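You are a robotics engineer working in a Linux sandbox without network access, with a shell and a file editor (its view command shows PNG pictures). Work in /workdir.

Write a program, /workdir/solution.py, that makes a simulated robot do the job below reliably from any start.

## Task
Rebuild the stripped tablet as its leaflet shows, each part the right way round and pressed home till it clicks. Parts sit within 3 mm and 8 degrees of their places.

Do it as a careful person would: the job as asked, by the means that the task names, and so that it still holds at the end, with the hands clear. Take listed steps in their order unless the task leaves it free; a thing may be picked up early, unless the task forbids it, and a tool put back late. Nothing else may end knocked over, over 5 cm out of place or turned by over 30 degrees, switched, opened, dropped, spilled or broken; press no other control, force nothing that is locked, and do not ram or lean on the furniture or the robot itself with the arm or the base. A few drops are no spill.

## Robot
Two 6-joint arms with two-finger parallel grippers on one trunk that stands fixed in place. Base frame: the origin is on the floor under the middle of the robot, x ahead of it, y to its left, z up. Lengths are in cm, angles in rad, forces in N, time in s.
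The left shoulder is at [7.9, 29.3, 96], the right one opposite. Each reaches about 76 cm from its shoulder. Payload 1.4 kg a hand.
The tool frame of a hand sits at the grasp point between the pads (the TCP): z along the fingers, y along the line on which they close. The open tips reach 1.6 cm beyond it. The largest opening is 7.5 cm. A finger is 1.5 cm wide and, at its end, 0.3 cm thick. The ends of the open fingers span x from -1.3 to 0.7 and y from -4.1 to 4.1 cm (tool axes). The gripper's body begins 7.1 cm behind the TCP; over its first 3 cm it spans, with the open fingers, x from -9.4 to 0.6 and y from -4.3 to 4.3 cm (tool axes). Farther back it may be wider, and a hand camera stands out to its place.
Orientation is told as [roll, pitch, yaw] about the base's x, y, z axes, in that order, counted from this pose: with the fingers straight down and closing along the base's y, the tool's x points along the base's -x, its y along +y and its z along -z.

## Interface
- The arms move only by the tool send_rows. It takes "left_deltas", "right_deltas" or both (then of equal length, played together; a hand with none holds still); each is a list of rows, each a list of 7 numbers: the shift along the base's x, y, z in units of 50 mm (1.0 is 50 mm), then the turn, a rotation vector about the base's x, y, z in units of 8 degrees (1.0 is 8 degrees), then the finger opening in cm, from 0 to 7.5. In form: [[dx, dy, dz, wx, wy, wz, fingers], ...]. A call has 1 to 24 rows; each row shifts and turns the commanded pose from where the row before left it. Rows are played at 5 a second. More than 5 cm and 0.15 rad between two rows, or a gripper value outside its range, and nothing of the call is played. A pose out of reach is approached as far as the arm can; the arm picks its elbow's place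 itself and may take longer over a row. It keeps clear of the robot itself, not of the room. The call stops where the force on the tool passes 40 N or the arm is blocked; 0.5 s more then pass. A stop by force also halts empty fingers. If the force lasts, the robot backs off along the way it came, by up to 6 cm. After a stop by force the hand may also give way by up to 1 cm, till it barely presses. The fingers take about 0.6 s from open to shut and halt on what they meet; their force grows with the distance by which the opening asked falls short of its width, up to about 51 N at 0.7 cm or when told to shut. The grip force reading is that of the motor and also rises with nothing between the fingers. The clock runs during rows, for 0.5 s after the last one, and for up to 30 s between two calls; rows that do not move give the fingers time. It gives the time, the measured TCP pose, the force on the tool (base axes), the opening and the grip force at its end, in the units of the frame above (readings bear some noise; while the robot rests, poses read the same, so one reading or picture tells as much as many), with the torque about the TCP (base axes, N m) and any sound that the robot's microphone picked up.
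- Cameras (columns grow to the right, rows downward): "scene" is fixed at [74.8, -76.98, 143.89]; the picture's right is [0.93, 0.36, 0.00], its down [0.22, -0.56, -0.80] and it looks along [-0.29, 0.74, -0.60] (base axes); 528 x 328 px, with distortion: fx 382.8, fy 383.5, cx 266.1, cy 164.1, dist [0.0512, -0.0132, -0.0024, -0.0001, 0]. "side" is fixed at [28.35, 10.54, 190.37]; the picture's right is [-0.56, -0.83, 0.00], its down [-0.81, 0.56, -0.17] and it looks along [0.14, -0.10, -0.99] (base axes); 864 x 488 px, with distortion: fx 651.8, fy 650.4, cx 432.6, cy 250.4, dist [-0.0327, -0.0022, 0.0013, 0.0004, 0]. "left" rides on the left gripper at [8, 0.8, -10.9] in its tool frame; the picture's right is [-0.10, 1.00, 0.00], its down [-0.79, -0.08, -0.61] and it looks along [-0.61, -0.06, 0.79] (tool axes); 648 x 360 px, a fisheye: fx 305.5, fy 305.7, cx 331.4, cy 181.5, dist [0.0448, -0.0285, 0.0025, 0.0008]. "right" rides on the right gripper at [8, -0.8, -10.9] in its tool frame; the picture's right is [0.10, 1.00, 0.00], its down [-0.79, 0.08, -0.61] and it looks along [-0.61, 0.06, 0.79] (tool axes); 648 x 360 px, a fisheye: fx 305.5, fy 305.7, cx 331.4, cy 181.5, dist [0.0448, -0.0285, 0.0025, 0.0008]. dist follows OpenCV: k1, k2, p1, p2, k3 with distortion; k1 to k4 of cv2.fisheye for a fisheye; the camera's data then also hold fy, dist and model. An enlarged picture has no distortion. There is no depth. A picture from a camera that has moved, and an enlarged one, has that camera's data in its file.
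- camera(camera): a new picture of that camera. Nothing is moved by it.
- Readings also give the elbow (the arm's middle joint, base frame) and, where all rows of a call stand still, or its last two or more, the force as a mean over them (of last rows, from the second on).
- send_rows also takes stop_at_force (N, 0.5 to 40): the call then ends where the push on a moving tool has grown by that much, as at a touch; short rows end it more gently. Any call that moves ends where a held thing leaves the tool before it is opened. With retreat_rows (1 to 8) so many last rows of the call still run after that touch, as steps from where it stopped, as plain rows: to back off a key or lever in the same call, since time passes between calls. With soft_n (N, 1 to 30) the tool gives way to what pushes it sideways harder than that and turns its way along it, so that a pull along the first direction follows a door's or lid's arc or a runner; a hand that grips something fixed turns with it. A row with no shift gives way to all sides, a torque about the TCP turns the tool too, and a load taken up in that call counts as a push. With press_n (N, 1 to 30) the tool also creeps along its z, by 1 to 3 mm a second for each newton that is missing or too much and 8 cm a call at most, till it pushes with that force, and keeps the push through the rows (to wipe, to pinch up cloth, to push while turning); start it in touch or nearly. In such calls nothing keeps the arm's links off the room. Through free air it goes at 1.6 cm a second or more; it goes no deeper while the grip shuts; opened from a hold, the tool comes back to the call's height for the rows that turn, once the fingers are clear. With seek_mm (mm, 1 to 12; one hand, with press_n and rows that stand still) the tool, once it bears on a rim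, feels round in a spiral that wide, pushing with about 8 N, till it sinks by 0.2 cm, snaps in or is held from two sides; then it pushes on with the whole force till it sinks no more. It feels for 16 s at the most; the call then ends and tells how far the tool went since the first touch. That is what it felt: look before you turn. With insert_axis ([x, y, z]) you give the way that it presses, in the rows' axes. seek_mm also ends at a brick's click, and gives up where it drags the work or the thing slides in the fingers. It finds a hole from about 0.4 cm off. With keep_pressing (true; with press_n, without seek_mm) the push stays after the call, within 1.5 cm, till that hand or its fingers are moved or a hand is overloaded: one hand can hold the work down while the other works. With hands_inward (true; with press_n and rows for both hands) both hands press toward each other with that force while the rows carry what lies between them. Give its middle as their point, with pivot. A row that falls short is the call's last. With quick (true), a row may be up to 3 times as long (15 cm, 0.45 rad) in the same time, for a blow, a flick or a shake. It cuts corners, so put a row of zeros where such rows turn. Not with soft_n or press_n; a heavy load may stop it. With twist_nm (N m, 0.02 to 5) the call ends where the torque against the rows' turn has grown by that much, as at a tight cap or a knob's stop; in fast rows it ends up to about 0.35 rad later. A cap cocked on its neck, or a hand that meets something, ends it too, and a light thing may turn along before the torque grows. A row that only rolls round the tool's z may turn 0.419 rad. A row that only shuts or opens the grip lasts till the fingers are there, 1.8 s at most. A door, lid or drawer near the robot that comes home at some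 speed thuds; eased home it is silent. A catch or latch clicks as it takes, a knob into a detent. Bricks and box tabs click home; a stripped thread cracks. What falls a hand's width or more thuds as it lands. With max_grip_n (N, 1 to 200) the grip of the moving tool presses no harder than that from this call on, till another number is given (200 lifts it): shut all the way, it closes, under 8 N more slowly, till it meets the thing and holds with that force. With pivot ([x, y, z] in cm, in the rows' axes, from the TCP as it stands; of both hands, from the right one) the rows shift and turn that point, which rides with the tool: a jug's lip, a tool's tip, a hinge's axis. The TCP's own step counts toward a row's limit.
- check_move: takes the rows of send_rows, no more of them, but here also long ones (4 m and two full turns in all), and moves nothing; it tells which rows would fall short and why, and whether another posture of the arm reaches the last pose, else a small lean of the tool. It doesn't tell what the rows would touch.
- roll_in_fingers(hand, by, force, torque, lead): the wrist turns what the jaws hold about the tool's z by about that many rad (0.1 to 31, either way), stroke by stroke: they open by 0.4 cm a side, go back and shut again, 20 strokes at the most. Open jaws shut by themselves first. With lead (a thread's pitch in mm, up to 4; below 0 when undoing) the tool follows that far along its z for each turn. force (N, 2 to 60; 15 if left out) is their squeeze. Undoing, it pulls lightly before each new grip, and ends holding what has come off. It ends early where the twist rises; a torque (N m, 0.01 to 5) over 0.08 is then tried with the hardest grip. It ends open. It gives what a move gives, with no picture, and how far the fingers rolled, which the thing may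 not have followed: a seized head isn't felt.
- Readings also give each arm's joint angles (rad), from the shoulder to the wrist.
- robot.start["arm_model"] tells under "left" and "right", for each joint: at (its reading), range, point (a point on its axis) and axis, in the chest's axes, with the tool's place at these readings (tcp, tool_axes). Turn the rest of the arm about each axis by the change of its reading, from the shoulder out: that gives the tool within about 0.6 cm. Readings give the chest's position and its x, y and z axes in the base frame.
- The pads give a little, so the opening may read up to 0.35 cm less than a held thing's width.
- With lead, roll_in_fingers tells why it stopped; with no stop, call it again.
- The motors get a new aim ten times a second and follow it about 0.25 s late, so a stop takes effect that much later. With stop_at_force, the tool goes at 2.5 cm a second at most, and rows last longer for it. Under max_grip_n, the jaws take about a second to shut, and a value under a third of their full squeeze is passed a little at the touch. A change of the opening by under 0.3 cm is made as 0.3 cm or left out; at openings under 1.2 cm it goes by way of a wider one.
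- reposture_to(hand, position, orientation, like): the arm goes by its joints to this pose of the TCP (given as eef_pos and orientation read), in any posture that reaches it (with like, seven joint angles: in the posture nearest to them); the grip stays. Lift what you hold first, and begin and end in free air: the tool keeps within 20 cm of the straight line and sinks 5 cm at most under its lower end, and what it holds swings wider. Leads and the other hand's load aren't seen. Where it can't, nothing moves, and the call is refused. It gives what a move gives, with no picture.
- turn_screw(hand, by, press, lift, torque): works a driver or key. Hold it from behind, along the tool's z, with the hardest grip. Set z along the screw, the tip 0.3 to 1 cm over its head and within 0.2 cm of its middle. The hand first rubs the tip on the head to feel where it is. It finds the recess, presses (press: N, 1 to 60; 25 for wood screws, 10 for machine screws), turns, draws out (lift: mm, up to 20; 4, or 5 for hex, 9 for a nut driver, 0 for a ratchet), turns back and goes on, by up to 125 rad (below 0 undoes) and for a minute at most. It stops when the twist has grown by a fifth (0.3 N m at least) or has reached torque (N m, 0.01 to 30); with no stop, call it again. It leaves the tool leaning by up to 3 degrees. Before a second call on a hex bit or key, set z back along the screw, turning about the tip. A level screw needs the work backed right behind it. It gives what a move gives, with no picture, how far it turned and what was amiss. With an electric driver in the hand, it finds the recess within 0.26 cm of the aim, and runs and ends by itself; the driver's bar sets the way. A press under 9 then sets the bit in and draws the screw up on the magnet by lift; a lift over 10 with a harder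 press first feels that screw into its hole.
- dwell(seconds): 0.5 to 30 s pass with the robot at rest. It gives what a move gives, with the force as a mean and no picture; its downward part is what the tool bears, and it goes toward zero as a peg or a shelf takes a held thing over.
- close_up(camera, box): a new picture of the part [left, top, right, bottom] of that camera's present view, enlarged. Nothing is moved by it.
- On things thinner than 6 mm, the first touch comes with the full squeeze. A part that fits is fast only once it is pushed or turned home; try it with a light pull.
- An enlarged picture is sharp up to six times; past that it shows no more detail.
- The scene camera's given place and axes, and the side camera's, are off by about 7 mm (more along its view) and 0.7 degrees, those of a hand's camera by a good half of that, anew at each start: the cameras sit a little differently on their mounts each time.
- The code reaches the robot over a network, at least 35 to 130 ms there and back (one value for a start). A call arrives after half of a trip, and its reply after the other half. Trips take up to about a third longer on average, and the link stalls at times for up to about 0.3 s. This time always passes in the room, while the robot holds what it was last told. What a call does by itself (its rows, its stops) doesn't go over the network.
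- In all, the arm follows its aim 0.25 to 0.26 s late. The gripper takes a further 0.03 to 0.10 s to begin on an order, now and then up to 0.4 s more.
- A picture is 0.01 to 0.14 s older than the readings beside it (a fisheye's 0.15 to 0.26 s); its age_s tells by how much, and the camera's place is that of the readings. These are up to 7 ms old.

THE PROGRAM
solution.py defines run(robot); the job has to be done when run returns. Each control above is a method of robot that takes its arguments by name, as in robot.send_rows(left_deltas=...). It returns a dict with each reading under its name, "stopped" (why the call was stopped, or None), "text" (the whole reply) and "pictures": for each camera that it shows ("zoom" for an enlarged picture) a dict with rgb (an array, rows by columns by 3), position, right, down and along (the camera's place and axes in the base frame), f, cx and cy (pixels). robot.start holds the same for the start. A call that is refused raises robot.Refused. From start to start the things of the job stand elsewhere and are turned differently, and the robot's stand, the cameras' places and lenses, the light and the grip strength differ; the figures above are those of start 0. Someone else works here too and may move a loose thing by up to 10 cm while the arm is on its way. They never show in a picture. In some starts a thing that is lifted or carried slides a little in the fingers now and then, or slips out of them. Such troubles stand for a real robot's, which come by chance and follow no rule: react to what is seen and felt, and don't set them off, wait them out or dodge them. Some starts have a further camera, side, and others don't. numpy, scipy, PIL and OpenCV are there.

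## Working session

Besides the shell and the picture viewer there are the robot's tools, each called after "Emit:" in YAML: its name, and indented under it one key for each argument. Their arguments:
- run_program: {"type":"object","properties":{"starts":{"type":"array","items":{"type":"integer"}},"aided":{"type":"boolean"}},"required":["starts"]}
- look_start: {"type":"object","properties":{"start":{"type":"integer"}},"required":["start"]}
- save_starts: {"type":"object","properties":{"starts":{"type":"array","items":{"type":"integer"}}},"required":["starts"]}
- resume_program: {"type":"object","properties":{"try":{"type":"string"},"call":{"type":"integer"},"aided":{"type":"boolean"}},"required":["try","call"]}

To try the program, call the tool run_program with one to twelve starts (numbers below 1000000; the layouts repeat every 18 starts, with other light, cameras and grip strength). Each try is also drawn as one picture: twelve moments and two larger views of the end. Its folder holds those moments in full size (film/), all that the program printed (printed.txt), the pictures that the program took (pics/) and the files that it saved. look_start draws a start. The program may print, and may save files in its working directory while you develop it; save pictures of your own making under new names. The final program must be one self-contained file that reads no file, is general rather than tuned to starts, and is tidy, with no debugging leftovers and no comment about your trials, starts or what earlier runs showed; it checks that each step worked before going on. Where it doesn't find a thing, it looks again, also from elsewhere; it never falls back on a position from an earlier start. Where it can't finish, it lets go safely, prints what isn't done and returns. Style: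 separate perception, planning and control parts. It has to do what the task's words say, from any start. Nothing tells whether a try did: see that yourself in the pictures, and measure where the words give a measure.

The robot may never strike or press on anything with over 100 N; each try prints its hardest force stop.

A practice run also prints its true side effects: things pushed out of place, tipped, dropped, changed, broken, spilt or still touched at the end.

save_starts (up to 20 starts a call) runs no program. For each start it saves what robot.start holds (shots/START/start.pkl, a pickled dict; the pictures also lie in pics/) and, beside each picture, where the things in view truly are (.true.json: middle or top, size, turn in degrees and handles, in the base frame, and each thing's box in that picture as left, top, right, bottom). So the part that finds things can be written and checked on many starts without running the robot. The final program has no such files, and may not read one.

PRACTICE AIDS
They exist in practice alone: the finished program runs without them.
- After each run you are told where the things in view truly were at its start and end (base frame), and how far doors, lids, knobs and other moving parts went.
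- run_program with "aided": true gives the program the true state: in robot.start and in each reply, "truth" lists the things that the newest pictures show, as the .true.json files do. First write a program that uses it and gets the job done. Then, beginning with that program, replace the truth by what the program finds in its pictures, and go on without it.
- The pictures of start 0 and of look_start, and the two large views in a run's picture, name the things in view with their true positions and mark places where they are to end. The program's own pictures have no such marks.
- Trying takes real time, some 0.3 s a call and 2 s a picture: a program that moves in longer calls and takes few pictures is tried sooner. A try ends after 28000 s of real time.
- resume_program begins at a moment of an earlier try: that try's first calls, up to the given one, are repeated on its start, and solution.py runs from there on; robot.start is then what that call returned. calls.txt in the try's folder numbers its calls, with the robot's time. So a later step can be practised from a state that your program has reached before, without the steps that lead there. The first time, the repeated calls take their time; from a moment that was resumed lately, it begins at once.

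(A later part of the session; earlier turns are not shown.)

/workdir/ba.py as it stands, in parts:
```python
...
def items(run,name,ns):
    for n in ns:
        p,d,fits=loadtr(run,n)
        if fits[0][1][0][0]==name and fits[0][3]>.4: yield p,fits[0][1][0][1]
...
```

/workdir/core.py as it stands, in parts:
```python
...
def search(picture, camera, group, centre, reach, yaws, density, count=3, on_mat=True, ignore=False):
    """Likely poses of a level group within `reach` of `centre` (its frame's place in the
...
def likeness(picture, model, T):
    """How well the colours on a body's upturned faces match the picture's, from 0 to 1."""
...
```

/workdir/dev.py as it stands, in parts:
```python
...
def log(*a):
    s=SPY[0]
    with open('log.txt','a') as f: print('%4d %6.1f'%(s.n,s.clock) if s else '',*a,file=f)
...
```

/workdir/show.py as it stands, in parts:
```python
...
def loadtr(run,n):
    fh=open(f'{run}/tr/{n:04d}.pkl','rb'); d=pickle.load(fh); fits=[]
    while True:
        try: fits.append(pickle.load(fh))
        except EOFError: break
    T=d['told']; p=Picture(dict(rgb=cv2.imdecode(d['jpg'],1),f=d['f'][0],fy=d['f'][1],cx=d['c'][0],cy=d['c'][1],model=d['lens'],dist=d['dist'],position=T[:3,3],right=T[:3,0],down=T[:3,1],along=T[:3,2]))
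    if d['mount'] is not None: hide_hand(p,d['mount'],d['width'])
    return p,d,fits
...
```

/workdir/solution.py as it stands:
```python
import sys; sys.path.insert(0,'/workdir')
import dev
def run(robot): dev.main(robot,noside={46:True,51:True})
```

```bash
cd /workdir && cat src/60_job.py; cat t46.py; cat ed.py
```

```text
# ============================================================================
# Job
# ============================================================================

SETTLED = 0.11          # a part may be let go when no corner is farther off its seat than this
PRESSABLE = 0.22        # ... and pressed when none is farther off than this
STROKES = 12, 18, 24, 30, 36    # the ever firmer pushes that take a part home
ATTEMPTS = 30
MISHAPS = Setback, np.linalg.LinAlgError, cv2.error, ValueError
LOOKOUTS = (30, 99, -5), (39, 103, 20)      # x, z and lean in degrees of a hand that overlooks the table


class Job(Skills):
    """The leaflet's steps, each checked before the next is begun."""

    def __init__(self, robot):
        super().__init__(robot)
        self.robot = robot
        self.cameras = [name for name in ("side", "scene") if name in robot.start["pictures"]]
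        self.worker = None      # the hand that handled a part last
        self.left, self.trouble = list(SEATS), None

    # -- finding things

    def enlarged(self, camera, overview, centre, radius):
        """A fixed camera's close-up of a place on the mat; None if that is out of its view."""
        square = np.c_[rounded(*centre[:2], 2 * radius, 2 * radius), np.full(4, MAT_TOP + 0.5)]
        uv = np.clip(overview.project(apply(inv(overview.told), square)), 0, overview.shape[::-1])
        if np.ptp(uv, axis=0).min() < 20:
            return None
        view = np.r_[uv.min(0), uv.max(0)].round().astype(int).tolist()
        return Picture(self.robot.close_up(camera=camera, box=view)["pictures"]["zoom"])

    def overviews(self, hands=False):
        """Pictures of the whole table as (camera, picture): the fixed cameras', then the hands' if wanted."""
        for arm in self.arms:
            if not arm.parked:
                self.park(arm)
        for camera in self.cameras:
            yield camera, Picture(self.robot.camera(camera=camera)["pictures"][camera])
        for arm in self.arms if hands else ():
            for x, z, degrees in LOOKOUTS:
                arm.parked = False
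                arm.glide(arm.chain.solve(pose((x, arm.chain.points[0, 1] * 0.6, z), leaning(0, np.radians(degrees)))), 4.0)
                yield arm.side, Picture(self.robot.camera(camera=arm.side)["pictures"][arm.side])
            self.park(arm)

    def locate(self, name):
        """The pose of the shell, a tray or the cover, from the first camera that shows it well."""
        group = [(MODELS[name], np.eye(4))]
        group += [(MODELS[kind], flat(x, y, PEDESTAL)) for kind, x, y in TRAYS.get(name, []) if kind != "battery"]
        height = MAT_TOP + {"shell": SHELL_FLOOR, "cover": 0}.get(name, TRAY_FLOOR)
        yaws = np.radians(np.arange(-180, 180, 5) if name == "cover" else np.arange(-150, -29, 5))
        best = 0.0, None
        for camera, overview in self.overviews(hands=True):
            tilt = 0.03 if camera in self.cameras else 0.08
            for _, T in search(overview, overview.told, group, np.array([50, 8, height]), 48, yaws, 2):
                picture = self.enlarged(camera, overview, T[:3, 3], group[0][0].radius + 3)
                for flip in (0, np.pi)[:1 + (name == "cover")] if picture else ():
                    guess = inv(picture.told) @ T @ flat(0, 0, 0, flip)
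                    result = fit(picture, group, guess, (2, 2, 2, tilt, tilt, 0.1), slack=1.5)
                    TRACE("locate " + name + " " + camera, None, picture, [(m, result.pose @ P) for m, P in group], [], result)  # DEV
                    if result.score > best[0] and result.count > 100:
                        best = result.score, levelled(at_height(picture.told @ result.pose, picture.told, height))
                if best[0] > 0.55:
                    return best[1]
        if best[0] < 0.35:
            raise Setback(f"the {name} was not found")
        return best[1]

    def survey(self):
        """Find the shell, the trays, the cover and the batteries."""
        for name in ("shell", *TRAYS):
            self.scene.add_base(name, self.insist(self.locate, name))
        self.scene.add("cover", self.shell, inv(self.shell.pose) @ self.insist(self.locate, "cover"), False)
        self.planner.choose_berth()
        batteries = [self.scene.add("battery", self.shell, np.eye(4), False) for _ in range(2)]
        for battery in batteries:
            battery.lost = True
        candidates = self.insist(self.scan, batteries[0])
        for arm in self.arms:
            self.insist(self.calibrate, arm)
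        for battery in batteries:
            self.confirm(battery, candidates)

    def insist(self, action, *arguments):
        """Do something, again after a setback."""
        for _ in range(2):
            try:
                return action(*arguments)
            except MISHAPS:
                LOG("   SETBACK", __import__("traceback").format_exc()[-200:])  # DEV
                continue
        return action(*arguments)

    def scan(self, thing):
        """Where the fixed cameras' close-ups show things like a lost one, the likeliest first."""
        found = []
        for camera, overview in self.overviews():
            for x, y in itertools.product((-42, -14, 14, 42), (-6, 16)):
                centre = apply(self.scene.mat, (x, y, 0))
                picture = self.enlarged(camera, overview, centre, 20)
                found += self.scene.hunt(picture, picture.told, thing, centre, 16, False) if picture else []
        distinct = []
        for _, T in sorted(found, key=lambda item: -item[0]):
            distinct += [T] if all(apart(T, U) > 4.5 for U in distinct) else []
        return distinct[:5]

    def calibrate(self, arm):
        """Find where the arm's camera sits relative to its fingertips, and the shell relative to both."""
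        pictures, side = [], np.sign(arm.chain.points[0, 1])
        for x, y in ((-5, -4), (-8, -1), (-3, 0), (-6, 2), (0, -4), (-9, -4)):
            vantage = self.planner.vantage(apply(self.shell.pose, (x * side, y, 0)), self.shell, 22, [arm])
            self.go(arm, vantage[1], self.shell, OPEN)
            pictures.append(arm.picture())
            mount = find_fingertips(pictures, arm.mount, arm.width) if len(pictures) > 2 else None
            if mount is not None:
                LOG("   mount", arm.side, mount[:3, 3] - arm.mount[:3, 3])  # DEV
                arm.mount = mount
                break
        else:
            raise Setback(f"the {arm.side} hand's camera does not show its fingertips")
        if not self.view(arm, self.shell, 7.0)[1]:
            if not self.look_at(self.shell.pose[:3, 3], self.shell, 32, WIDE_VIEW, arms=[arm])[2]:
                raise Setback("the shell does not show to the hand")

    def look_for(self, thing, place, distance, reach, **choice):
        """Look for a lost thing round a place with a hand's camera. Returns the best find's quality and pose."""
        anchor, point = self.scene.nearest_anchor(place), np.r_[place[:2, 3], MAT_TOP + 0.5]
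        try:
            view = WIDE_VIEW if thing.model.radius > 4 else CLOSE_VIEW
            arm, picture, _ = self.look_at(point, anchor, distance, view, **choice)
        except Setback:
            return 0.0, None
        return next(iter(self.scene.hunt(picture, arm.camera(anchor), thing, point, reach)), (0.0, None))

    def confirm(self, thing, candidates):
        """Take a close look at likely places of a lost thing, till one of them holds it.
        One that stands on edge is looked in the face, to tell its top from its underside."""
        distance = 20 + 0.6 * thing.model.radius
        while candidates:
            quality, T = self.look_for(thing, candidates.pop(0), distance, 5.0)
            if quality > 0.58 and abs(T[2, 2]) < 0.6:
                second = self.look_for(thing, T, distance, 2.0, normal=T[:3, 2])
                quality, T = second if second[0] > 0.58 else (quality, T)
            if quality > 0.58:
                LOG("   found", thing.kind, "%.2f" % quality, T[:3, 3], "yaw %.0f tilt %.0f" % (np.degrees(yaw_of(T)), np.degrees(tilt_of(T))))  # DEV
                thing.rest(self.scene.nearest_anchor(T), T, False)
                return True
        return False

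    def find(self, thing):
        """Look for a lost thing where it was and round there, then over the whole mat. False if it isn't found."""
        def sweep(places, distance):
            for place in places:
                _, T = self.look_for(thing, place, distance, 10.0)
                if T is not None and self.confirm(thing, [T]):
                    return True
            return False

        was = thing.pose
        near = [was] + [was @ flat(0, 0, 0, angle) @ flat(9, 0) for angle in np.radians(np.arange(0, 360, 60))]
        mat = [self.scene.mat @ flat(x, y) for x in range(-48, 49, 12) for y in (-12, -1, 10, 21)]
        return (sweep(near, 26) or self.confirm(thing, self.scan(thing))
                or sweep(sorted(mat, key=lambda T: apart(T, was)), 26) or sweep(near, 21))

    # -- the steps

    def carry(self, thing, goal, allowed, aside=False):
        """Take a thing one leg of its way to the goal."""
        if thing.toppled:
            return self.put_down(thing) if thing.holder else self.right(thing)
        held = thing.holder and Hold(0, thing.holder, Grip(0, inv(thing.local), thing.holder.width + 0.15), None, None)
        starts = [held] if held else self.planner.holds(thing, thing.pose, thing.anchor, True)
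        effort = min((start.cost + start.grip.cost for start in starts), default=np.inf)
        if effort > 4.5:
            cost, shift = self.planner.haul(thing)
            LOG("   haul %.1f against %.1f" % (cost, effort), shift)  # DEV
            if cost + 1.5 + 3 * thing.shifts < effort:
                return self.drag(thing, shift)
        route = self.planner.route(thing, goal, starts, aside)
        if held and not route:
            return self.put_down(thing)
        if not route:
            raise Setback(f"the {thing.kind} is out of reach")
        start, end, anchor, final = route
        LOG("   route", start.arm.side, "cost %.1f + %.1f" % (start.cost, end.cost), "pitch %.0f" % np.degrees(tilt_of(start.grip.hand @ pose(rot=DOWN))), "at", start.grip.hand[:3, 3], "w %.1f open %.1f" % (start.grip.width, end.opening), start.opening, "final" if final else unstep(inv(self.shell.pose) @ end.pose), "tilt %.2f" % tilt_of(end.pose))  # DEV
        if not held:
            self.pick(start, thing)
            now = self.planner.hold(start.arm, thing, start.grip._replace(hand=inv(thing.local)), end.pose, anchor, False)
            if now is None or now.cost > end.cost + 2:
                return      # it sits otherwise in the fingers than was planned for
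        self.worker = self.place(end, thing, anchor, allowed if final else 0.4 + 0.08 * thing.model.radius, final and thing.kind == "cover")

    def right(self, thing):
        """Take one step towards setting a toppled part upright."""
        def effort(plan):
            return plan[0].cost if plan else np.inf

        plan, bearable = self.planner.righting(thing, True), 6 + 4 * thing.shifts
        if effort(plan) > bearable:
            plan = min(plan, self.planner.righting(thing, False), key=effort)
            shift = self.planner.haul(thing)[1] if effort(plan) > bearable + 3 else None
            thing.shifts += shift is None
            if shift is not None:
                return self.drag(thing, shift)
        if plan is None:
            raise Setback(f"the {thing.kind} has toppled out of reach")
        LOG("   righting", plan[0].arm.side, "cost %.1f" % plan[0].cost, "tilt %.0f ->" % np.degrees(tilt_of(thing.pose)), "%.0f" % np.degrees(tilt_of(plan[1] @ inv(plan[0].grip.hand))), "hand tilt %.0f -> %.0f" % tuple(np.degrees(tilt_of(H @ pose(rot=DOWN))) for H in (thing.pose @ plan[0].grip.hand, plan[1])), "w %.1f at" % plan[0].grip.width, plan[1][:3, 3])  # DEV
        self.turn_back(thing, *plan)

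    def put_down(self, thing):
        """Lay a held thing down right where it is."""
        arm, anchor = thing.holder, thing.anchor
        T = lifted(thing.pose, -self.scene.clearance(thing, thing.pose))
        with contextlib.suppress(Setback):
            arm.glide(arm.belief.joints(lifted(T, 0.5) @ inv(thing.local), anchor))
            arm.sink(0.9, True)
        arm.fingers(arm.width + 1.2)
        thing.rest(anchor, T, False)
        arm.sink(-2.0)

    def in_the_way(self, thing):
        """Whether a loose thing lies on the shell, on its berth or on top of another part."""
        if self.planner.on_berth(thing.model, thing.pose):
            return True
        others = [t for t in self.scene.lying([thing]) if t.kind not in TRAYS and t.kind != "battery"]
        skip = [t for t in self.scene.things if t not in others or t.pose[2, 3] > thing.pose[2, 3] - 0.1 and t.kind != "shell"]
        return self.scene.under(thing.model, thing.pose, skip, 0.3).max() > MAT_TOP

    def persist(self, thing, action, attempts=ATTEMPTS):
        """Repeat an action on a thing till it says that it is done, getting over setbacks."""
        self.planner.snags.clear()
        for _ in range(attempts):
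            self.errand = None
            try:
                if thing.holder:
                    self.check_grip(thing.holder, thing)
                if thing.lost and not self.find(thing):
                    self.trouble = f"the {thing.kind} was not found"
                    return False
                if action():
                    return True
            except MISHAPS as setback:
                LOG("   SETBACK", setback if isinstance(setback, Setback) else __import__("traceback").format_exc())  # DEV
                self.trouble = str(setback)
                self.planner.snags += [self.errand] if self.errand else []
        return False

    def clear_batteries(self):
        """Move batteries that are in the way onto the mat."""
        goal = self.shell.pose @ flat(0, -1.2)
        for battery in [t for t in self.scene.things if t.kind == "battery" and not t.fixed]:
            def clear():
                if battery.holder or self.in_the_way(battery):
                    return self.carry(battery, goal, 0.6, aside=True)
                return True

            LOG("== clear battery", battery.pose[:3, 3])  # DEV
            self.persist(battery, clear)

    def move_shell(self, goal, top, spot):
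        """Slide the shell to a goal by a fingertip on a spot of the thing that is on top."""
        def look(arm, limit=2.5):
            self.view(arm, self.shell, 10.0, limit=limit)

        def step_on():
            shift = (goal[:3, 3] - self.shell.pose[:3, 3]) * (1, 1, 0)
            LOG("   shell at", unstep(inv(self.scene.mat) @ self.shell.pose))  # DEV
            if np.linalg.norm(shift) < 2:
                return True
            arm, went = self.slide(top, [[spot]], shift, 10, look)
            self.scene.move_anchor(self.shell, pose(went) @ self.shell.pose, 1.5)
            look(arm, 0.0)

        self.persist(top, step_on, 5)

    def home(self, seat):
        """A seat's pose, as the shell and the main board now lie."""
        frame = self.shell.pose
        if seat.kind in ON_MAIN_BOARD:
            frame = self.scene.first("main board").pose @ inv(flat(*SEATS[0].at))
        return frame @ flat(*seat.at)

    def fit_part(self, seat):
        """Bring a part to its seat and press it home. False if that failed."""
        spare = [t for t in self.scene.things if t.kind == seat.kind and not t.fixed]
        thing = min(spare, key=lambda t: apart(t.pose, self.home(seat)) + 100 * t.lost)
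        slack = 1.5 if seat.kind in ("heat sink", "ribbon") else 1.0
        spots, tried = HANDLING[seat.kind].spots, []
        for arm in self.arms:
            arm.clicks = 0

        def step_on():
            if not thing.holder and any(arm.pops for arm in self.arms):
                return self.refasten(thing)
            home = self.home(seat)
            off = np.inf if thing.holder or thing.toppled else misfit(thing.model, thing.pose, home)
            if any(arm.clicks for arm in self.arms) and off < 0.45:
                return self.check_seated(thing, seat)
            if off > PRESSABLE * slack * (0.6 if tried else 1) or len(tried) > len(spots):
                tried.clear()
                return self.carry(thing, lifted(home, PROUD), SETTLED * slack)
            thing.firm = True
            tried.append(spots[len(tried) % len(spots)])
            self.worker = self.press(thing, tried[-1], STROKES, self.worker)
            if not self.worker.clicks:
                self.look_over(thing)

        CHECKPOINT(self, "== fit " + seat.kind)  # DEV
        self.trouble = "it did not click home"
        return self.persist(thing, step_on)

    def refasten(self, thing):
        """Something has popped loose while a part was handled: press its neighbours till one clicks."""
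        def gap(other):
            beyond = np.abs(apply(inv(other.pose) @ thing.pose, thing.model.points)[:, :2]) - other.model.size[:2] / 2
            return np.linalg.norm(np.maximum(beyond, 0), axis=1).min()

        def bare(other):
            return self.scene.ground(other.pose[None, :3, 3])[0] < other.pose[2, 3] + other.model.high[2] + 0.02

        neighbours = [t for t in self.scene.things if t.fixed and gap(t) < 2.5 and bare(t)]
        for other in sorted(neighbours, key=gap)[:3]:
            for arm in self.arms:
                arm.clicks = 0
            LOG("   refasten", other.kind)  # DEV
            if self.press(other, HANDLING[other.kind].spots[0], STROKES[:4], self.worker).clicks:
                break
        for arm in self.arms:
            arm.clicks = arm.pops = 0

    def look_over(self, thing, sure=False):
        """See how a part lies after it has been pressed. Returns how well it showed."""
        if thing.kind == "cover":
            thing.firm = False
            return self.watch(self.worker, thing)
        return self.observe(self.worker, thing, sure=sure)

    def check_seated(self, thing, seat):
        """After a click, see that the part lies in its seat; if in doubt, look again from above."""
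        home = self.home(seat)
        thing.rest(self.shell, home, True)
        thing.fixed = self.look_over(thing, True) > 0.6 and misfit(thing.model, thing.pose, home) < 0.3
        if not thing.fixed and thing.kind != "cover":
            thing.rest(self.shell, home, True)
            self.worker = self.look_at(home[:3, 3], self.shell, 19)[0]
            if self.look_over(thing) < 0.75 and misfit(thing.model, thing.pose, home) < 0.6:
                thing.rest(self.shell, home, True)
        home = self.home(seat)
        LOG("   DONE", seat.kind, REPORT(self, thing, home))  # DEV
        thing.fixed = misfit(thing.model, thing.pose, home) < 0.3
        if thing.fixed:
            thing.rest(self.shell, levelled(home @ step(0.6 * unstep(inv(home) @ thing.pose)), home[2, 3]), True)
        for arm in self.arms:
            arm.clicks = 0
        return thing.fixed

    def finish(self):
        """Let go of everything and take the hands clear."""
        for arm in self.arms:
            try:
                for thing in [t for t in self.scene.things if t.holder is arm]:
                    self.put_down(thing)
                if not arm.parked:
                    self.park(arm)
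            except Setback as setback:
                print(f"The {arm.side} hand could not be taken clear: {setback}.")

    def run(self):
        try:
            if not self.scene.things:
                self.survey()
            CHECKPOINT(self, "surveyed")  # DEV
            self.clear_batteries()
            self.move_shell(self.planner.berth, self.scene.bases["shell"], (0, -3))
            while self.left and self.fit_part(self.left[0]):
                del self.left[0]
            if not self.left and apart(self.shell.pose, self.scene.mat) > 3:
                self.move_shell(self.scene.mat, self.scene.first("cover"), (0, 0))
        except MISHAPS as setback:
            self.trouble = str(setback)
        finally:
            self.finish()
        if self.left:
            print(f"Not done ({self.trouble}): {', '.join(seat.kind for seat in self.left)}.")
        else:
            print("Done: every part has clicked home.")


def run(robot):
    Job(robot).run()
from show import *
import glob,collections,time,re
def way_round(picture, model, T):
    """How much better a picture shows a body at T than turned half round: 1 for sure, -1 for surely not."""
    (this, faces), (other, others) = (render(picture, [(model, U)]) for U in (T, T @ flat(0, 0, 0, np.pi)))
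    shown = ((faces >= 0) & (others >= 0) & ~picture.hidden)[..., None].astype(np.float32)
    scale = np.clip(0.08 * picture.f[0] / T[2, 3], 1, 3)
    def detail(image):
        mean = lambda sigma: cv2.GaussianBlur(image * shown, (0, 0), sigma) / (cv2.GaussianBlur(shown, (0, 0), sigma)[..., None] + 0.01)
        return (mean(scale) - mean(5 * scale)) * shown
    gain = (picture.rgb * shown).sum() / ((this * shown).sum() + 1)
    difference, seen = detail(gain * (this - other) / 2), detail(picture.rgb - gain * (this + other) / 2)
    return (difference * seen).sum() / ((difference ** 2).sum() + 1), (difference ** 2).sum()/scale**2
res=collections.defaultdict(list); rng=np.random.default_rng(0)
for run in sorted(glob.glob('runs/031_start*')):
    items=collections.defaultdict(list)
    for l in open(run+'/log.txt'):
        m=re.search(r'#(\d+) measure (.*) ([\d.]+) (\d+)$',l)
        if m and float(m[3])>.5 and m[2] not in SYMMETRY: items[m[2]].append(int(m[1]))
    for k,ns in items.items():
        ns=sorted(set(ns)); ns=ns if k=='cover' and len(ns)<30 else rng.choice(ns,min(len(ns),30 if k=='cover' else 5),replace=False)
        for n in ns:
            p,d,fits=loadtr(run,n); f=max((f for f in fits if f[0]=='measure '+k),key=lambda f:f[3])
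            t0=time.time(); w,e=way_round(p,MODELS[k],f[1][0][1]); res[k].append((run[-2:],n,w,e,time.time()-t0))
pickle.dump(dict(res),open('t46.pkl','wb'))
for k,r in res.items():
    for bad in ((0,1) if k=='cover' else (0,)):
        a=np.array([x[2:] for x in r if (k=='cover' and x[0]=='46')==bad])
        print(k,len(a),'w',np.percentile(a[:,0],(0,5,50,95,100)).round(2),'log e',np.log10(1+np.percentile(a[:,1],(0,10,50,100))).round(1),'t %.2f'%a[:,2].mean(),[(x[0],int(x[1]),round(float(x[2]),2),round(float(np.log10(1+x[3])),1)) for x in sorted([x for x in r if (k=='cover' and x[0]=='46')==bad],key=lambda x:x[2]*(1-2*bad))[:3]])
def sub(name,old,new,count=1):
    import glob
    p=glob.glob('/workdir/src/%s*.py'%name)[0]; s=open(p).read()
    assert s.count(old)>=1,('MISSING',name,old[:70])
    assert count!=1 or s.count(old)==1,('AMBIGUOUS',name,old[:70])
    open(p,'w').write(s.replace(old,new))
def between(name,start,end,new):
    import glob
    p=glob.glob('/workdir/src/%s*.py'%name)[0]; s=open(p).read()
    i=s.index(start); j=s.index(end,i+1) if end else len(s)
    open(p,'w').write(s[:i]+new+s[j:])
```

```bash
cd /workdir && grep -h HEARD runs/031_start*/log.txt | sed 's/^.*HEARD//' | sed 's/[0-9.]\+/N/g' | sort | uniq -c | sort -rn | head -20; for r in runs/031_start*; do grep -n -B0 "pop" $r/log.txt | sed "s|^|$r |" | head -5; done; cat build.py; cat lg.py | head -30
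```

```text
    203  heard: snap
      5  heard: pop
runs/031_start38 242: 254  358.8    HEARD heard: pop
runs/031_start48 211: 247  350.1    HEARD heard: pop
runs/031_start48 --
runs/031_start48 228: 274  390.1    HEARD heard: pop
runs/031_start49 1243:1367 1648.8    HEARD heard: pop
runs/031_start50 895: 912 1141.5    HEARD heard: pop
"""python build.py            -> core.py (with DEV lines)
python build.py final      -> also solution.py (self-contained)
python build.py dev "k=v"  -> also solution.py stub calling dev.main(robot, k=v)"""
import glob,sys,re
src=''.join(open(f).read() for f in sorted(glob.glob('/workdir/src/*.py')))
open('/workdir/core.py','w').write(src.rstrip()+'\n')
if len(sys.argv)>1 and sys.argv[1]=='final':
    out='\n'.join(l for l in src.split('\n') if not l.endswith('# DEV'))
    out=re.sub(r'\n+(# =====+\n# \w)',r'\n\n\n\1',out).rstrip()+'\n'
    compile(out,'solution.py','exec'); open('/workdir/solution.py','w').write(out); print(len(out.split('\n')),'lines')
if len(sys.argv)>1 and sys.argv[1]=='dev':
    open('/workdir/solution.py','w').write("import sys; sys.path.insert(0,'/workdir')\nimport dev\ndef run(robot): dev.main(robot,%s)\n"%(sys.argv[2] if len(sys.argv)>2 else ''))
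"""lg.py RUN [from [to]] [-v]: compact log"""
import sys,re
a=[x for x in sys.argv[1:] if x[0]!='-']; v='-v' in sys.argv; s='-s' in sys.argv
lo=int(a[1]) if len(a)>1 else 0; hi=int(a[2]) if len(a)>2 else 10**9
run=0; last=None
for l in open(f'/workdir/runs/{a[0]}/log.txt'):
    m=re.match(r'\s*(\d+)\s+([\d.]+)\s+(.*)',l)
    if not m: print(l.rstrip()); continue
    n=int(m[1]); t=re.sub(r'\s+',' ',m[3]).replace('[ ','[').replace(' ]',']')
    if not lo<=n<=hi: continue
    if t[0]=='#':
        if v and 'hunt' not in t: print('    ',t)
        continue
    if t.startswith('servo') and not (v or s): run+=1; last=t.split('|e|')[1]; continue
    if t.startswith('HEARD') and 'snap' in t: continue
    if run: print('   servo x%d e%s'%(run,last)); run=0
    print(n,t[:170])
```

```bash
cd /workdir && grep -v "measure\|sight\|servo\|move \|#" runs/031_start48/log.txt | head -70 | cut -c1-170
```

```text
  43   46.8    mount left [-0.817  0.175  0.113]
  55   62.8    mount right [ 0.191  0.191 -0.893]
  59   68.5    found battery 0.83 [38.892  7.966 74.619] yaw 20 tilt 8
  59   68.5 CHECKPOINT 59 surveyed pics 39 real 194s cpu 33s
  59   68.5 == clear battery [38.892  7.966 74.619]
  59   68.5    route right cost 0.2 + 0.1 pitch 10 at [-0.   -0.4   0.24] w 5.6 open 6.1 7.5 [17.   -8.   -0.35  0.    0.    0.  ] tilt 0.00
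  77   88.3    closed w 5.55 tips at [ 0.001 -0.366  0.093]
  88  103.2    landed [-0.017 -0.277  0.113 -0.006 -0.006  0.   ] gap 0.07 drop 0.00
  93  107.7    lies [ 0.088 -0.143  0.     0.     0.    -0.001]
  93  107.7 == clear battery [49.148 13.007 74.55 ]
 183  272.5    found battery 0.82 [41.052 -7.691 74.236] yaw -90 tilt 1
 183  272.5    shell at [0. 0. 0. 0. 0. 0.]
 183  272.5 CHECKPOINT 183 == fit main board pics 88 real 422s cpu 108s
 183  272.5    route left cost 5.1 + 0.2 pitch 28 at [-3.759  0.    -0.12 ] w 4.0 open 4.5 6.0 final tilt 0.00
 193  293.1    JUMP [-0.369  0.051 -0.12  -0.    -0.011  0.001] doubt 0.09
 195  294.5    JUMP [-0.361  0.059 -0.124 -0.    -0.011  0.001] doubt 0.09
 207  305.6    closed w 3.92 tips at [-3.997  0.002 -0.196]
 229  329.1    landed [-0.002  0.055  0.019  0.005 -0.005 -0.003] gap -0.02 drop 0.21
 233  332.8    lies [ 0.042 -0.014  0.     0.     0.    -0.032]
 244  345.4    pushed 12 lag 6.7 tip [-0.197 -0.055  0.117]
 245  347.2    HEARD heard: snap
 245  347.2    pushed 18 lag 9.4 tip [-0.176 -0.049  0.065]
 247  350.1    HEARD heard: pop
 248  350.9    route left cost 0.6 + 0.2 pitch 20 at [-0.25  0.   -0.12] w 4.0 open 4.5 6.0 final tilt 0.00
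 262  370.6    SETBACK the fingers missed the main board
 271  385.3    pushed 12 lag 6.5 tip [-0.112 -0.209  0.192]
 272  387.2    pushed 18 lag 9.2 tip [-0.14  -0.213  0.199]
 273  389.0    HEARD heard: snap
 273  389.0    pushed 24 lag 11.8 tip [-0.126 -0.203  0.089]
 274  390.1    HEARD heard: pop
 275  391.9    HEARD heard: snap
 277  394.0    route left cost 1.0 + 0.4 pitch 0 at [-1.3   0.   -0.12] w 4.0 open 4.5 6.0 final tilt 0.00
 304  434.7    pushed 12 lag 6.7 tip [-0.016  0.026  0.084]
 305  436.6    pushed 18 lag 9.4 tip [-0.027  0.     0.094]
 306  438.3    pushed 24 lag 12.0 tip [-0.028  0.007  0.06 ]
 320  457.8    pushed 12 lag 6.1 tip [-0.059 -0.116  0.102]
 321  459.6    pushed 18 lag 8.6 tip [-0.05  -0.128  0.111]
 322  461.4    pushed 24 lag 11.0 tip [-0.052 -0.194  0.125]
 323  463.1    pushed 30 lag 13.4 tip [-0.056 -0.177  0.065]
 326  466.6    route left cost 1.4 + 0.2 pitch 10 at [-4.    0.   -0.12] w 4.0 open 4.5 6.0 final tilt 0.00
 330  473.9    JUMP [ 0.009  0.496 -0.005 -0.001  0.001  0.005] doubt 0.16
 332  475.4    JUMP [-0.004  0.493 -0.005 -0.001  0.001  0.005] doubt 0.16
 344  489.5    SETBACK the fingers missed the main board
 356  505.1    pushed 12 lag 5.9 tip [-0.129 -0.248  0.078]
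 357  506.9    pushed 18 lag 8.3 tip [-0.113 -0.212  0.079]
 358  508.8    pushed 24 lag 10.7 tip [-0.119 -0.225  0.08 ]
 359  510.6    pushed 30 lag 13.0 tip [-0.129 -0.259  0.086]
 373  527.5    pushed 12 lag 6.0 tip [-0.044 -0.133  0.06 ]
 374  529.2    pushed 18 lag 8.5 tip [-0.044 -0.135  0.05 ]
 375  531.0    pushed 24 lag 11.0 tip [-0.032 -0.11   0.048]
 378  534.5    route left cost 1.8 + 0.2 pitch 20 at [ 3.35  0.   -0.12] w 4.0 open 4.5 6.0 final tilt 0.00
 393  556.0    SETBACK the fingers missed the main board
 405  574.3    pushed 12 lag 6.6 tip [-0.213 -0.276  0.005]
 406  576.1    pushed 18 lag 9.3 tip [-0.198 -0.25   0.024]
 407  577.9    pushed 24 lag 11.8 tip [-0.187 -0.285 -0.006]
 408  579.6    pushed 30 lag 14.4 tip [-0.199 -0.305  0.016]
 414  586.6    JUMP [-0.12  -0.78  -0.158  0.014  0.004  0.005] doubt 0.20
 416  588.3    JUMP [-0.12  -0.664 -0.173  0.009  0.004 -0.002] doubt 0.20
 425  598.9    pushed 12 lag 6.2 tip [-0.082 -0.274  0.015]
 426  600.6    pushed 18 lag 8.6 tip [-0.05  -0.282  0.005]
 427  602.5    pushed 24 lag 11.1 tip [-0.045 -0.281  0.025]
 430  606.2    route left cost 2.3 + 0.7 pitch 10 at [ 2.475 -0.     0.045] w 4.0 open 4.5 6.0 final tilt 0.00
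 444  623.4    SETBACK the fingers missed the main board
 456  643.7    pushed 12 lag 6.2 tip [-0.051 -0.378  0.158]
 457  645.5    pushed 18 lag 8.6 tip [-0.052 -0.38   0.146]
 458  647.2    pushed 24 lag 11.0 tip [ 0.001 -0.307  0.129]
 459  649.0    pushed 30 lag 13.4 tip [-0.018 -0.337  0.133]
 473  665.1    pushed 12 lag 6.5 tip [-0.101 -0.316  0.093]
 474  666.9    pushed 18 lag 9.1 tip [-0.113 -0.322  0.083]
 475  668.6    pushed 24 lag 11.6 tip [-0.134 -0.314  0.089]
```

```bash
cd /workdir && cp -r src src_031 && cat > t50.py <<'E'
from show import *
import glob,re,collections
for run in sorted(glob.glob('runs/031_start*')):
    best={}
    for l in open(run+'/log.txt'):
        m=re.search(r'#(\d+) (locate .*) ([\d.]+) (\d+)$',l)
        if m: best.setdefault(int(m[1]),m[2])
    out=[]
    for n,name in best.items():
        p,d,fits=loadtr(run,n)
        for f in fits:
            if f[0].startswith('locate'):
                m,T=f[1][0]; 
                out.append('%s %.2f/%.2f%s'%(f[0][7:].replace(' tray',''),f[3],likeness(p,m,T),' w%.2f'%0 if 0 else ''))
    print(run[-2:],'; '.join(out))
E
python t50.py; cat dev.py | head -80
```

```text
import core,pickle,time,os,traceback,shutil
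from core import *
np.set_printoptions(precision=3,suppress=True,linewidth=200)
N=[0]; SPY=[None]; T0=time.time()
NAMES={'tablet main board':'main board','tablet socket board':'socket board','large shield can':'large can','small shield can':'small can','copper heat sink':'heat sink','tablet ribbon':'ribbon','vibration motor':'motor','tablet speaker':'speaker','tablet battery':'battery'}
def log(*a):
    s=SPY[0]
    with open('log.txt','a') as f: print('%4d %6.1f'%(s.n,s.clock) if s else '',*a,file=f)
def trace(tag,arm,picture,group,context,result):
    if not hasattr(picture,'n'):
        N[0]+=1; picture.n=N[0]
    key={id(m):k for k,m in MODELS.items()}
    os.makedirs('tr',exist_ok=True)
    f='tr/%04d.pkl'%picture.n
    if not os.path.exists(f):
        pickle.dump(dict(jpg=cv2.imencode('.jpg',picture.rgb.astype(np.uint8),[1,90,cv2.IMWRITE_JPEG_SAMPLING_FACTOR,cv2.IMWRITE_JPEG_SAMPLING_FACTOR_444])[1],f=picture.f,c=picture.c,lens=picture.lens,dist=picture.dist,told=picture.told,mount=arm.mount if arm else None,width=arm.width if arm else None,side=arm.side if arm else None,q=arm.q if arm else None),open(f,'wb'))
    pickle.dump((tag,[(key[id(m)],T) for m,T in group],[(key[id(m)],T) for m,T in context],result.score),open(f,'ab'))
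    log('        #%d %s %.2f %d'%(picture.n,tag,result.score,result.count))
def motion(arm,before,aims):
    with open('arm.pkl','ab') as f: pickle.dump((SPY[0].n,arm.side,before,np.array(aims),arm.q,arm.play.copy(),arm.width),f)
def report(job,thing,home):
    s=SPY[0]; txt=str(unstep(inv(home)@thing.pose))
    c=[t for t in s.truth or [] if NAMES.get(t['name'],t['name']).split()[-1] in thing.kind and np.hypot(*(np.array(t['centre'][:2])-home[:2,3]))<2]
    return txt+' '+' '.join('TRUE %s %s yaw %s tilt %s z %s'%(t['name'],t['centre'],t['yaw'],t['tilt'],t['foot_top_z']) for t in c)
def truth(thing):
    t={k:v for x in SPY[0].truth or [] for k in ('cover','shell') for v in [x] if k in x['name']}
    return ' '.join('%s %s %s %s %s'%(k,v['centre'],v['yaw'],v['tilt'],v['foot_top_z']) for k,v in t.items())
class Spy:
    """counts calls, keeps last truth"""
    def __init__(s,robot): s.r=robot; s.n=0; s.truth=robot.start.get('truth'); s.start=robot.start; s.Refused=robot.Refused; s.clock=0; s.pics=0; SPY[0]=s
    def __getattr__(s,name):
        f=getattr(s.r,name)
        def g(**k):
            s.n+=1; s.pics+=name in('close_up','camera')
            r=f(**k); s.truth=r.get('truth') or s.truth; s.clock=float(r['text'].split('clock:')[1].split()[0]) if 'clock:' in r['text'] else s.clock; s.last=r
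            if r.get('stopped'): log('   STOPPED',name,r['stopped'])
            return r
        return g
class P(pickle.Pickler):
    def persistent_id(s,o):
        if isinstance(o,Spy): return 'spy'
        if isinstance(o,Model): return next(k for k,m in MODELS.items() if m is o)
class U(pickle.Unpickler):
    def find_class(s,m,n): return Job if n=='Dropper' else super().find_class(m,n)
    def persistent_load(s,k): return SPY[0] if k=='spy' else MODELS[k]
def checkpoint(job,name):
    os.makedirs('ck',exist_ok=True); s=SPY[0]
    with open('ck/%d.pkl'%s.n,'wb') as f: P(f).dump((job,s.n,N[0]))
    log('CHECKPOINT',s.n,name,'pics %d real %.0fs cpu %.0fs'%(s.pics,time.time()-T0,time.process_time()))
def main(robot,only=None,resume=None,noside=False,hook=None):
    """only: indexes of SEATS to do; resume: (run, call)"""
    robot=Spy(robot); core.TRACE=trace; core.MOTION=motion; core.LOG=log; core.REPORT=report; core.TRUTH=truth; core.CHECKPOINT=checkpoint
    shutil.copy('/workdir/core.py','core_used.txt')
    num=int(os.getcwd().split('start')[-1].split('/')[0]) if 'start' in os.getcwd() else -1
    only,resume,noside,hook=(v.get(num) if isinstance(v,dict) else v for v in (only,resume,noside,hook))
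    if noside: robot.start['pictures'].pop('side',None)
    try:
        if resume:
            job,robot.n,N[0]=U(open('/workdir/runs/%s/ck/%d.pkl'%resume,'rb')).load()
        else: job=Job(robot)
        if only is not None: job.left=[s for k,s in enumerate(SEATS) if k in only and s in job.left]
        if hook: exec(open('/workdir/'+hook).read(),dict(globals(),job=job,robot=robot))
        else: job.run()
    except Exception:
        log(traceback.format_exc()); print(traceback.format_exc()[-400:])
    print('calls %d pics %d clock %.0f real %.0f cpu %.0f'%(robot.n,robot.pics,robot.clock,time.time()-T0,time.process_time()))Traceback (most recent call last):
  File "/workdir/t50.py", line 14, in <module>
    out.append('%s %.2f/%.2f%s'%(f[0][7:].replace(' tray',''),f[3],likeness(p,m,T),' w%.2f'%0 if 0 else ''))
                                                                   ~~~~~~~~^^^^^^^
  File "/workdir/core.py", line 698, in likeness
    colours, faces = render(picture, [(model, T)])
                     ~~~~~~^^^^^^^^^^^^^^^^^^^^^^^
  File "/workdir/core.py", line 483, in render
    firsts = np.cumsum([0] + [len(model.blocks) for model, _ in bodies])
                                  ^^^^^^^^^^^^
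AttributeError: 'str' object has no attribute 'blocks'
```

```bash
cd /workdir && sed -i 's/likeness(p,m,T)/likeness(p,MODELS[m],T)/' t50.py && python t50.py
```

```text
38 shell side 0.80/0.91; large side 0.90/0.89; small side 0.94/0.16; cover side 0.97/0.92; cover side 0.90/0.71
39 shell side 0.71/0.67; large side 0.97/0.94; small side 0.95/0.30; cover side 0.96/0.73; cover side 0.88/0.71
40 shell side 0.79/0.92; large side 0.96/0.90; small side 0.95/0.22; cover side 0.95/0.94; cover side 0.88/0.69
41 shell side 0.72/0.85; large side 0.91/0.98; small side 0.98/0.24; cover side 0.95/0.95; cover side 0.86/0.72
43 shell side 0.79/0.90; large side 0.94/0.95; small side 0.96/0.32; cover side 0.96/0.95; cover side 0.88/0.71
46 shell scene 0.51/0.27; shell scene 0.15/0.09; shell scene 0.28/0.17; shell left 0.84/0.87; large scene 0.91/0.98; small scene 0.85/0.45; cover scene 0.33/0.08; cover scene 0.31/0.05; cover scene 0.38/0.05; cover scene 0.37/0.09; cover scene 0.30/0.09; cover scene 0.44/0.08; cover left 0.52/0.73; cover left 0.56/0.64
47 shell side 0.72/0.74; large side 0.89/0.98; small side 0.99/0.26; cover side 0.94/0.91; cover side 0.87/0.69
48 shell side 0.92/0.89; large side 0.48/0.52; large side 0.15/0.13; large side 0.11/0.52; large scene 0.72/0.84; small side 0.97/0.12; cover side 0.96/0.87; cover side 0.89/0.68
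49 shell side 0.65/0.64; large side 0.94/0.91; small side 0.95/0.23; cover side 0.97/0.96; cover side 0.89/0.70
50 shell side 0.80/0.91; large side 0.93/0.97; small side 0.92/0.30; cover side 0.95/0.96; cover side 0.88/0.72
51 shell scene 0.78/0.56; large scene 0.81/0.84; small scene 0.96/0.22; cover scene 0.97/0.92; cover scene 0.90/0.69
52 shell side 0.71/0.90; large side 0.94/0.91; small side 0.96/0.22; cover side 0.91/0.68; cover side 0.82/0.71
```

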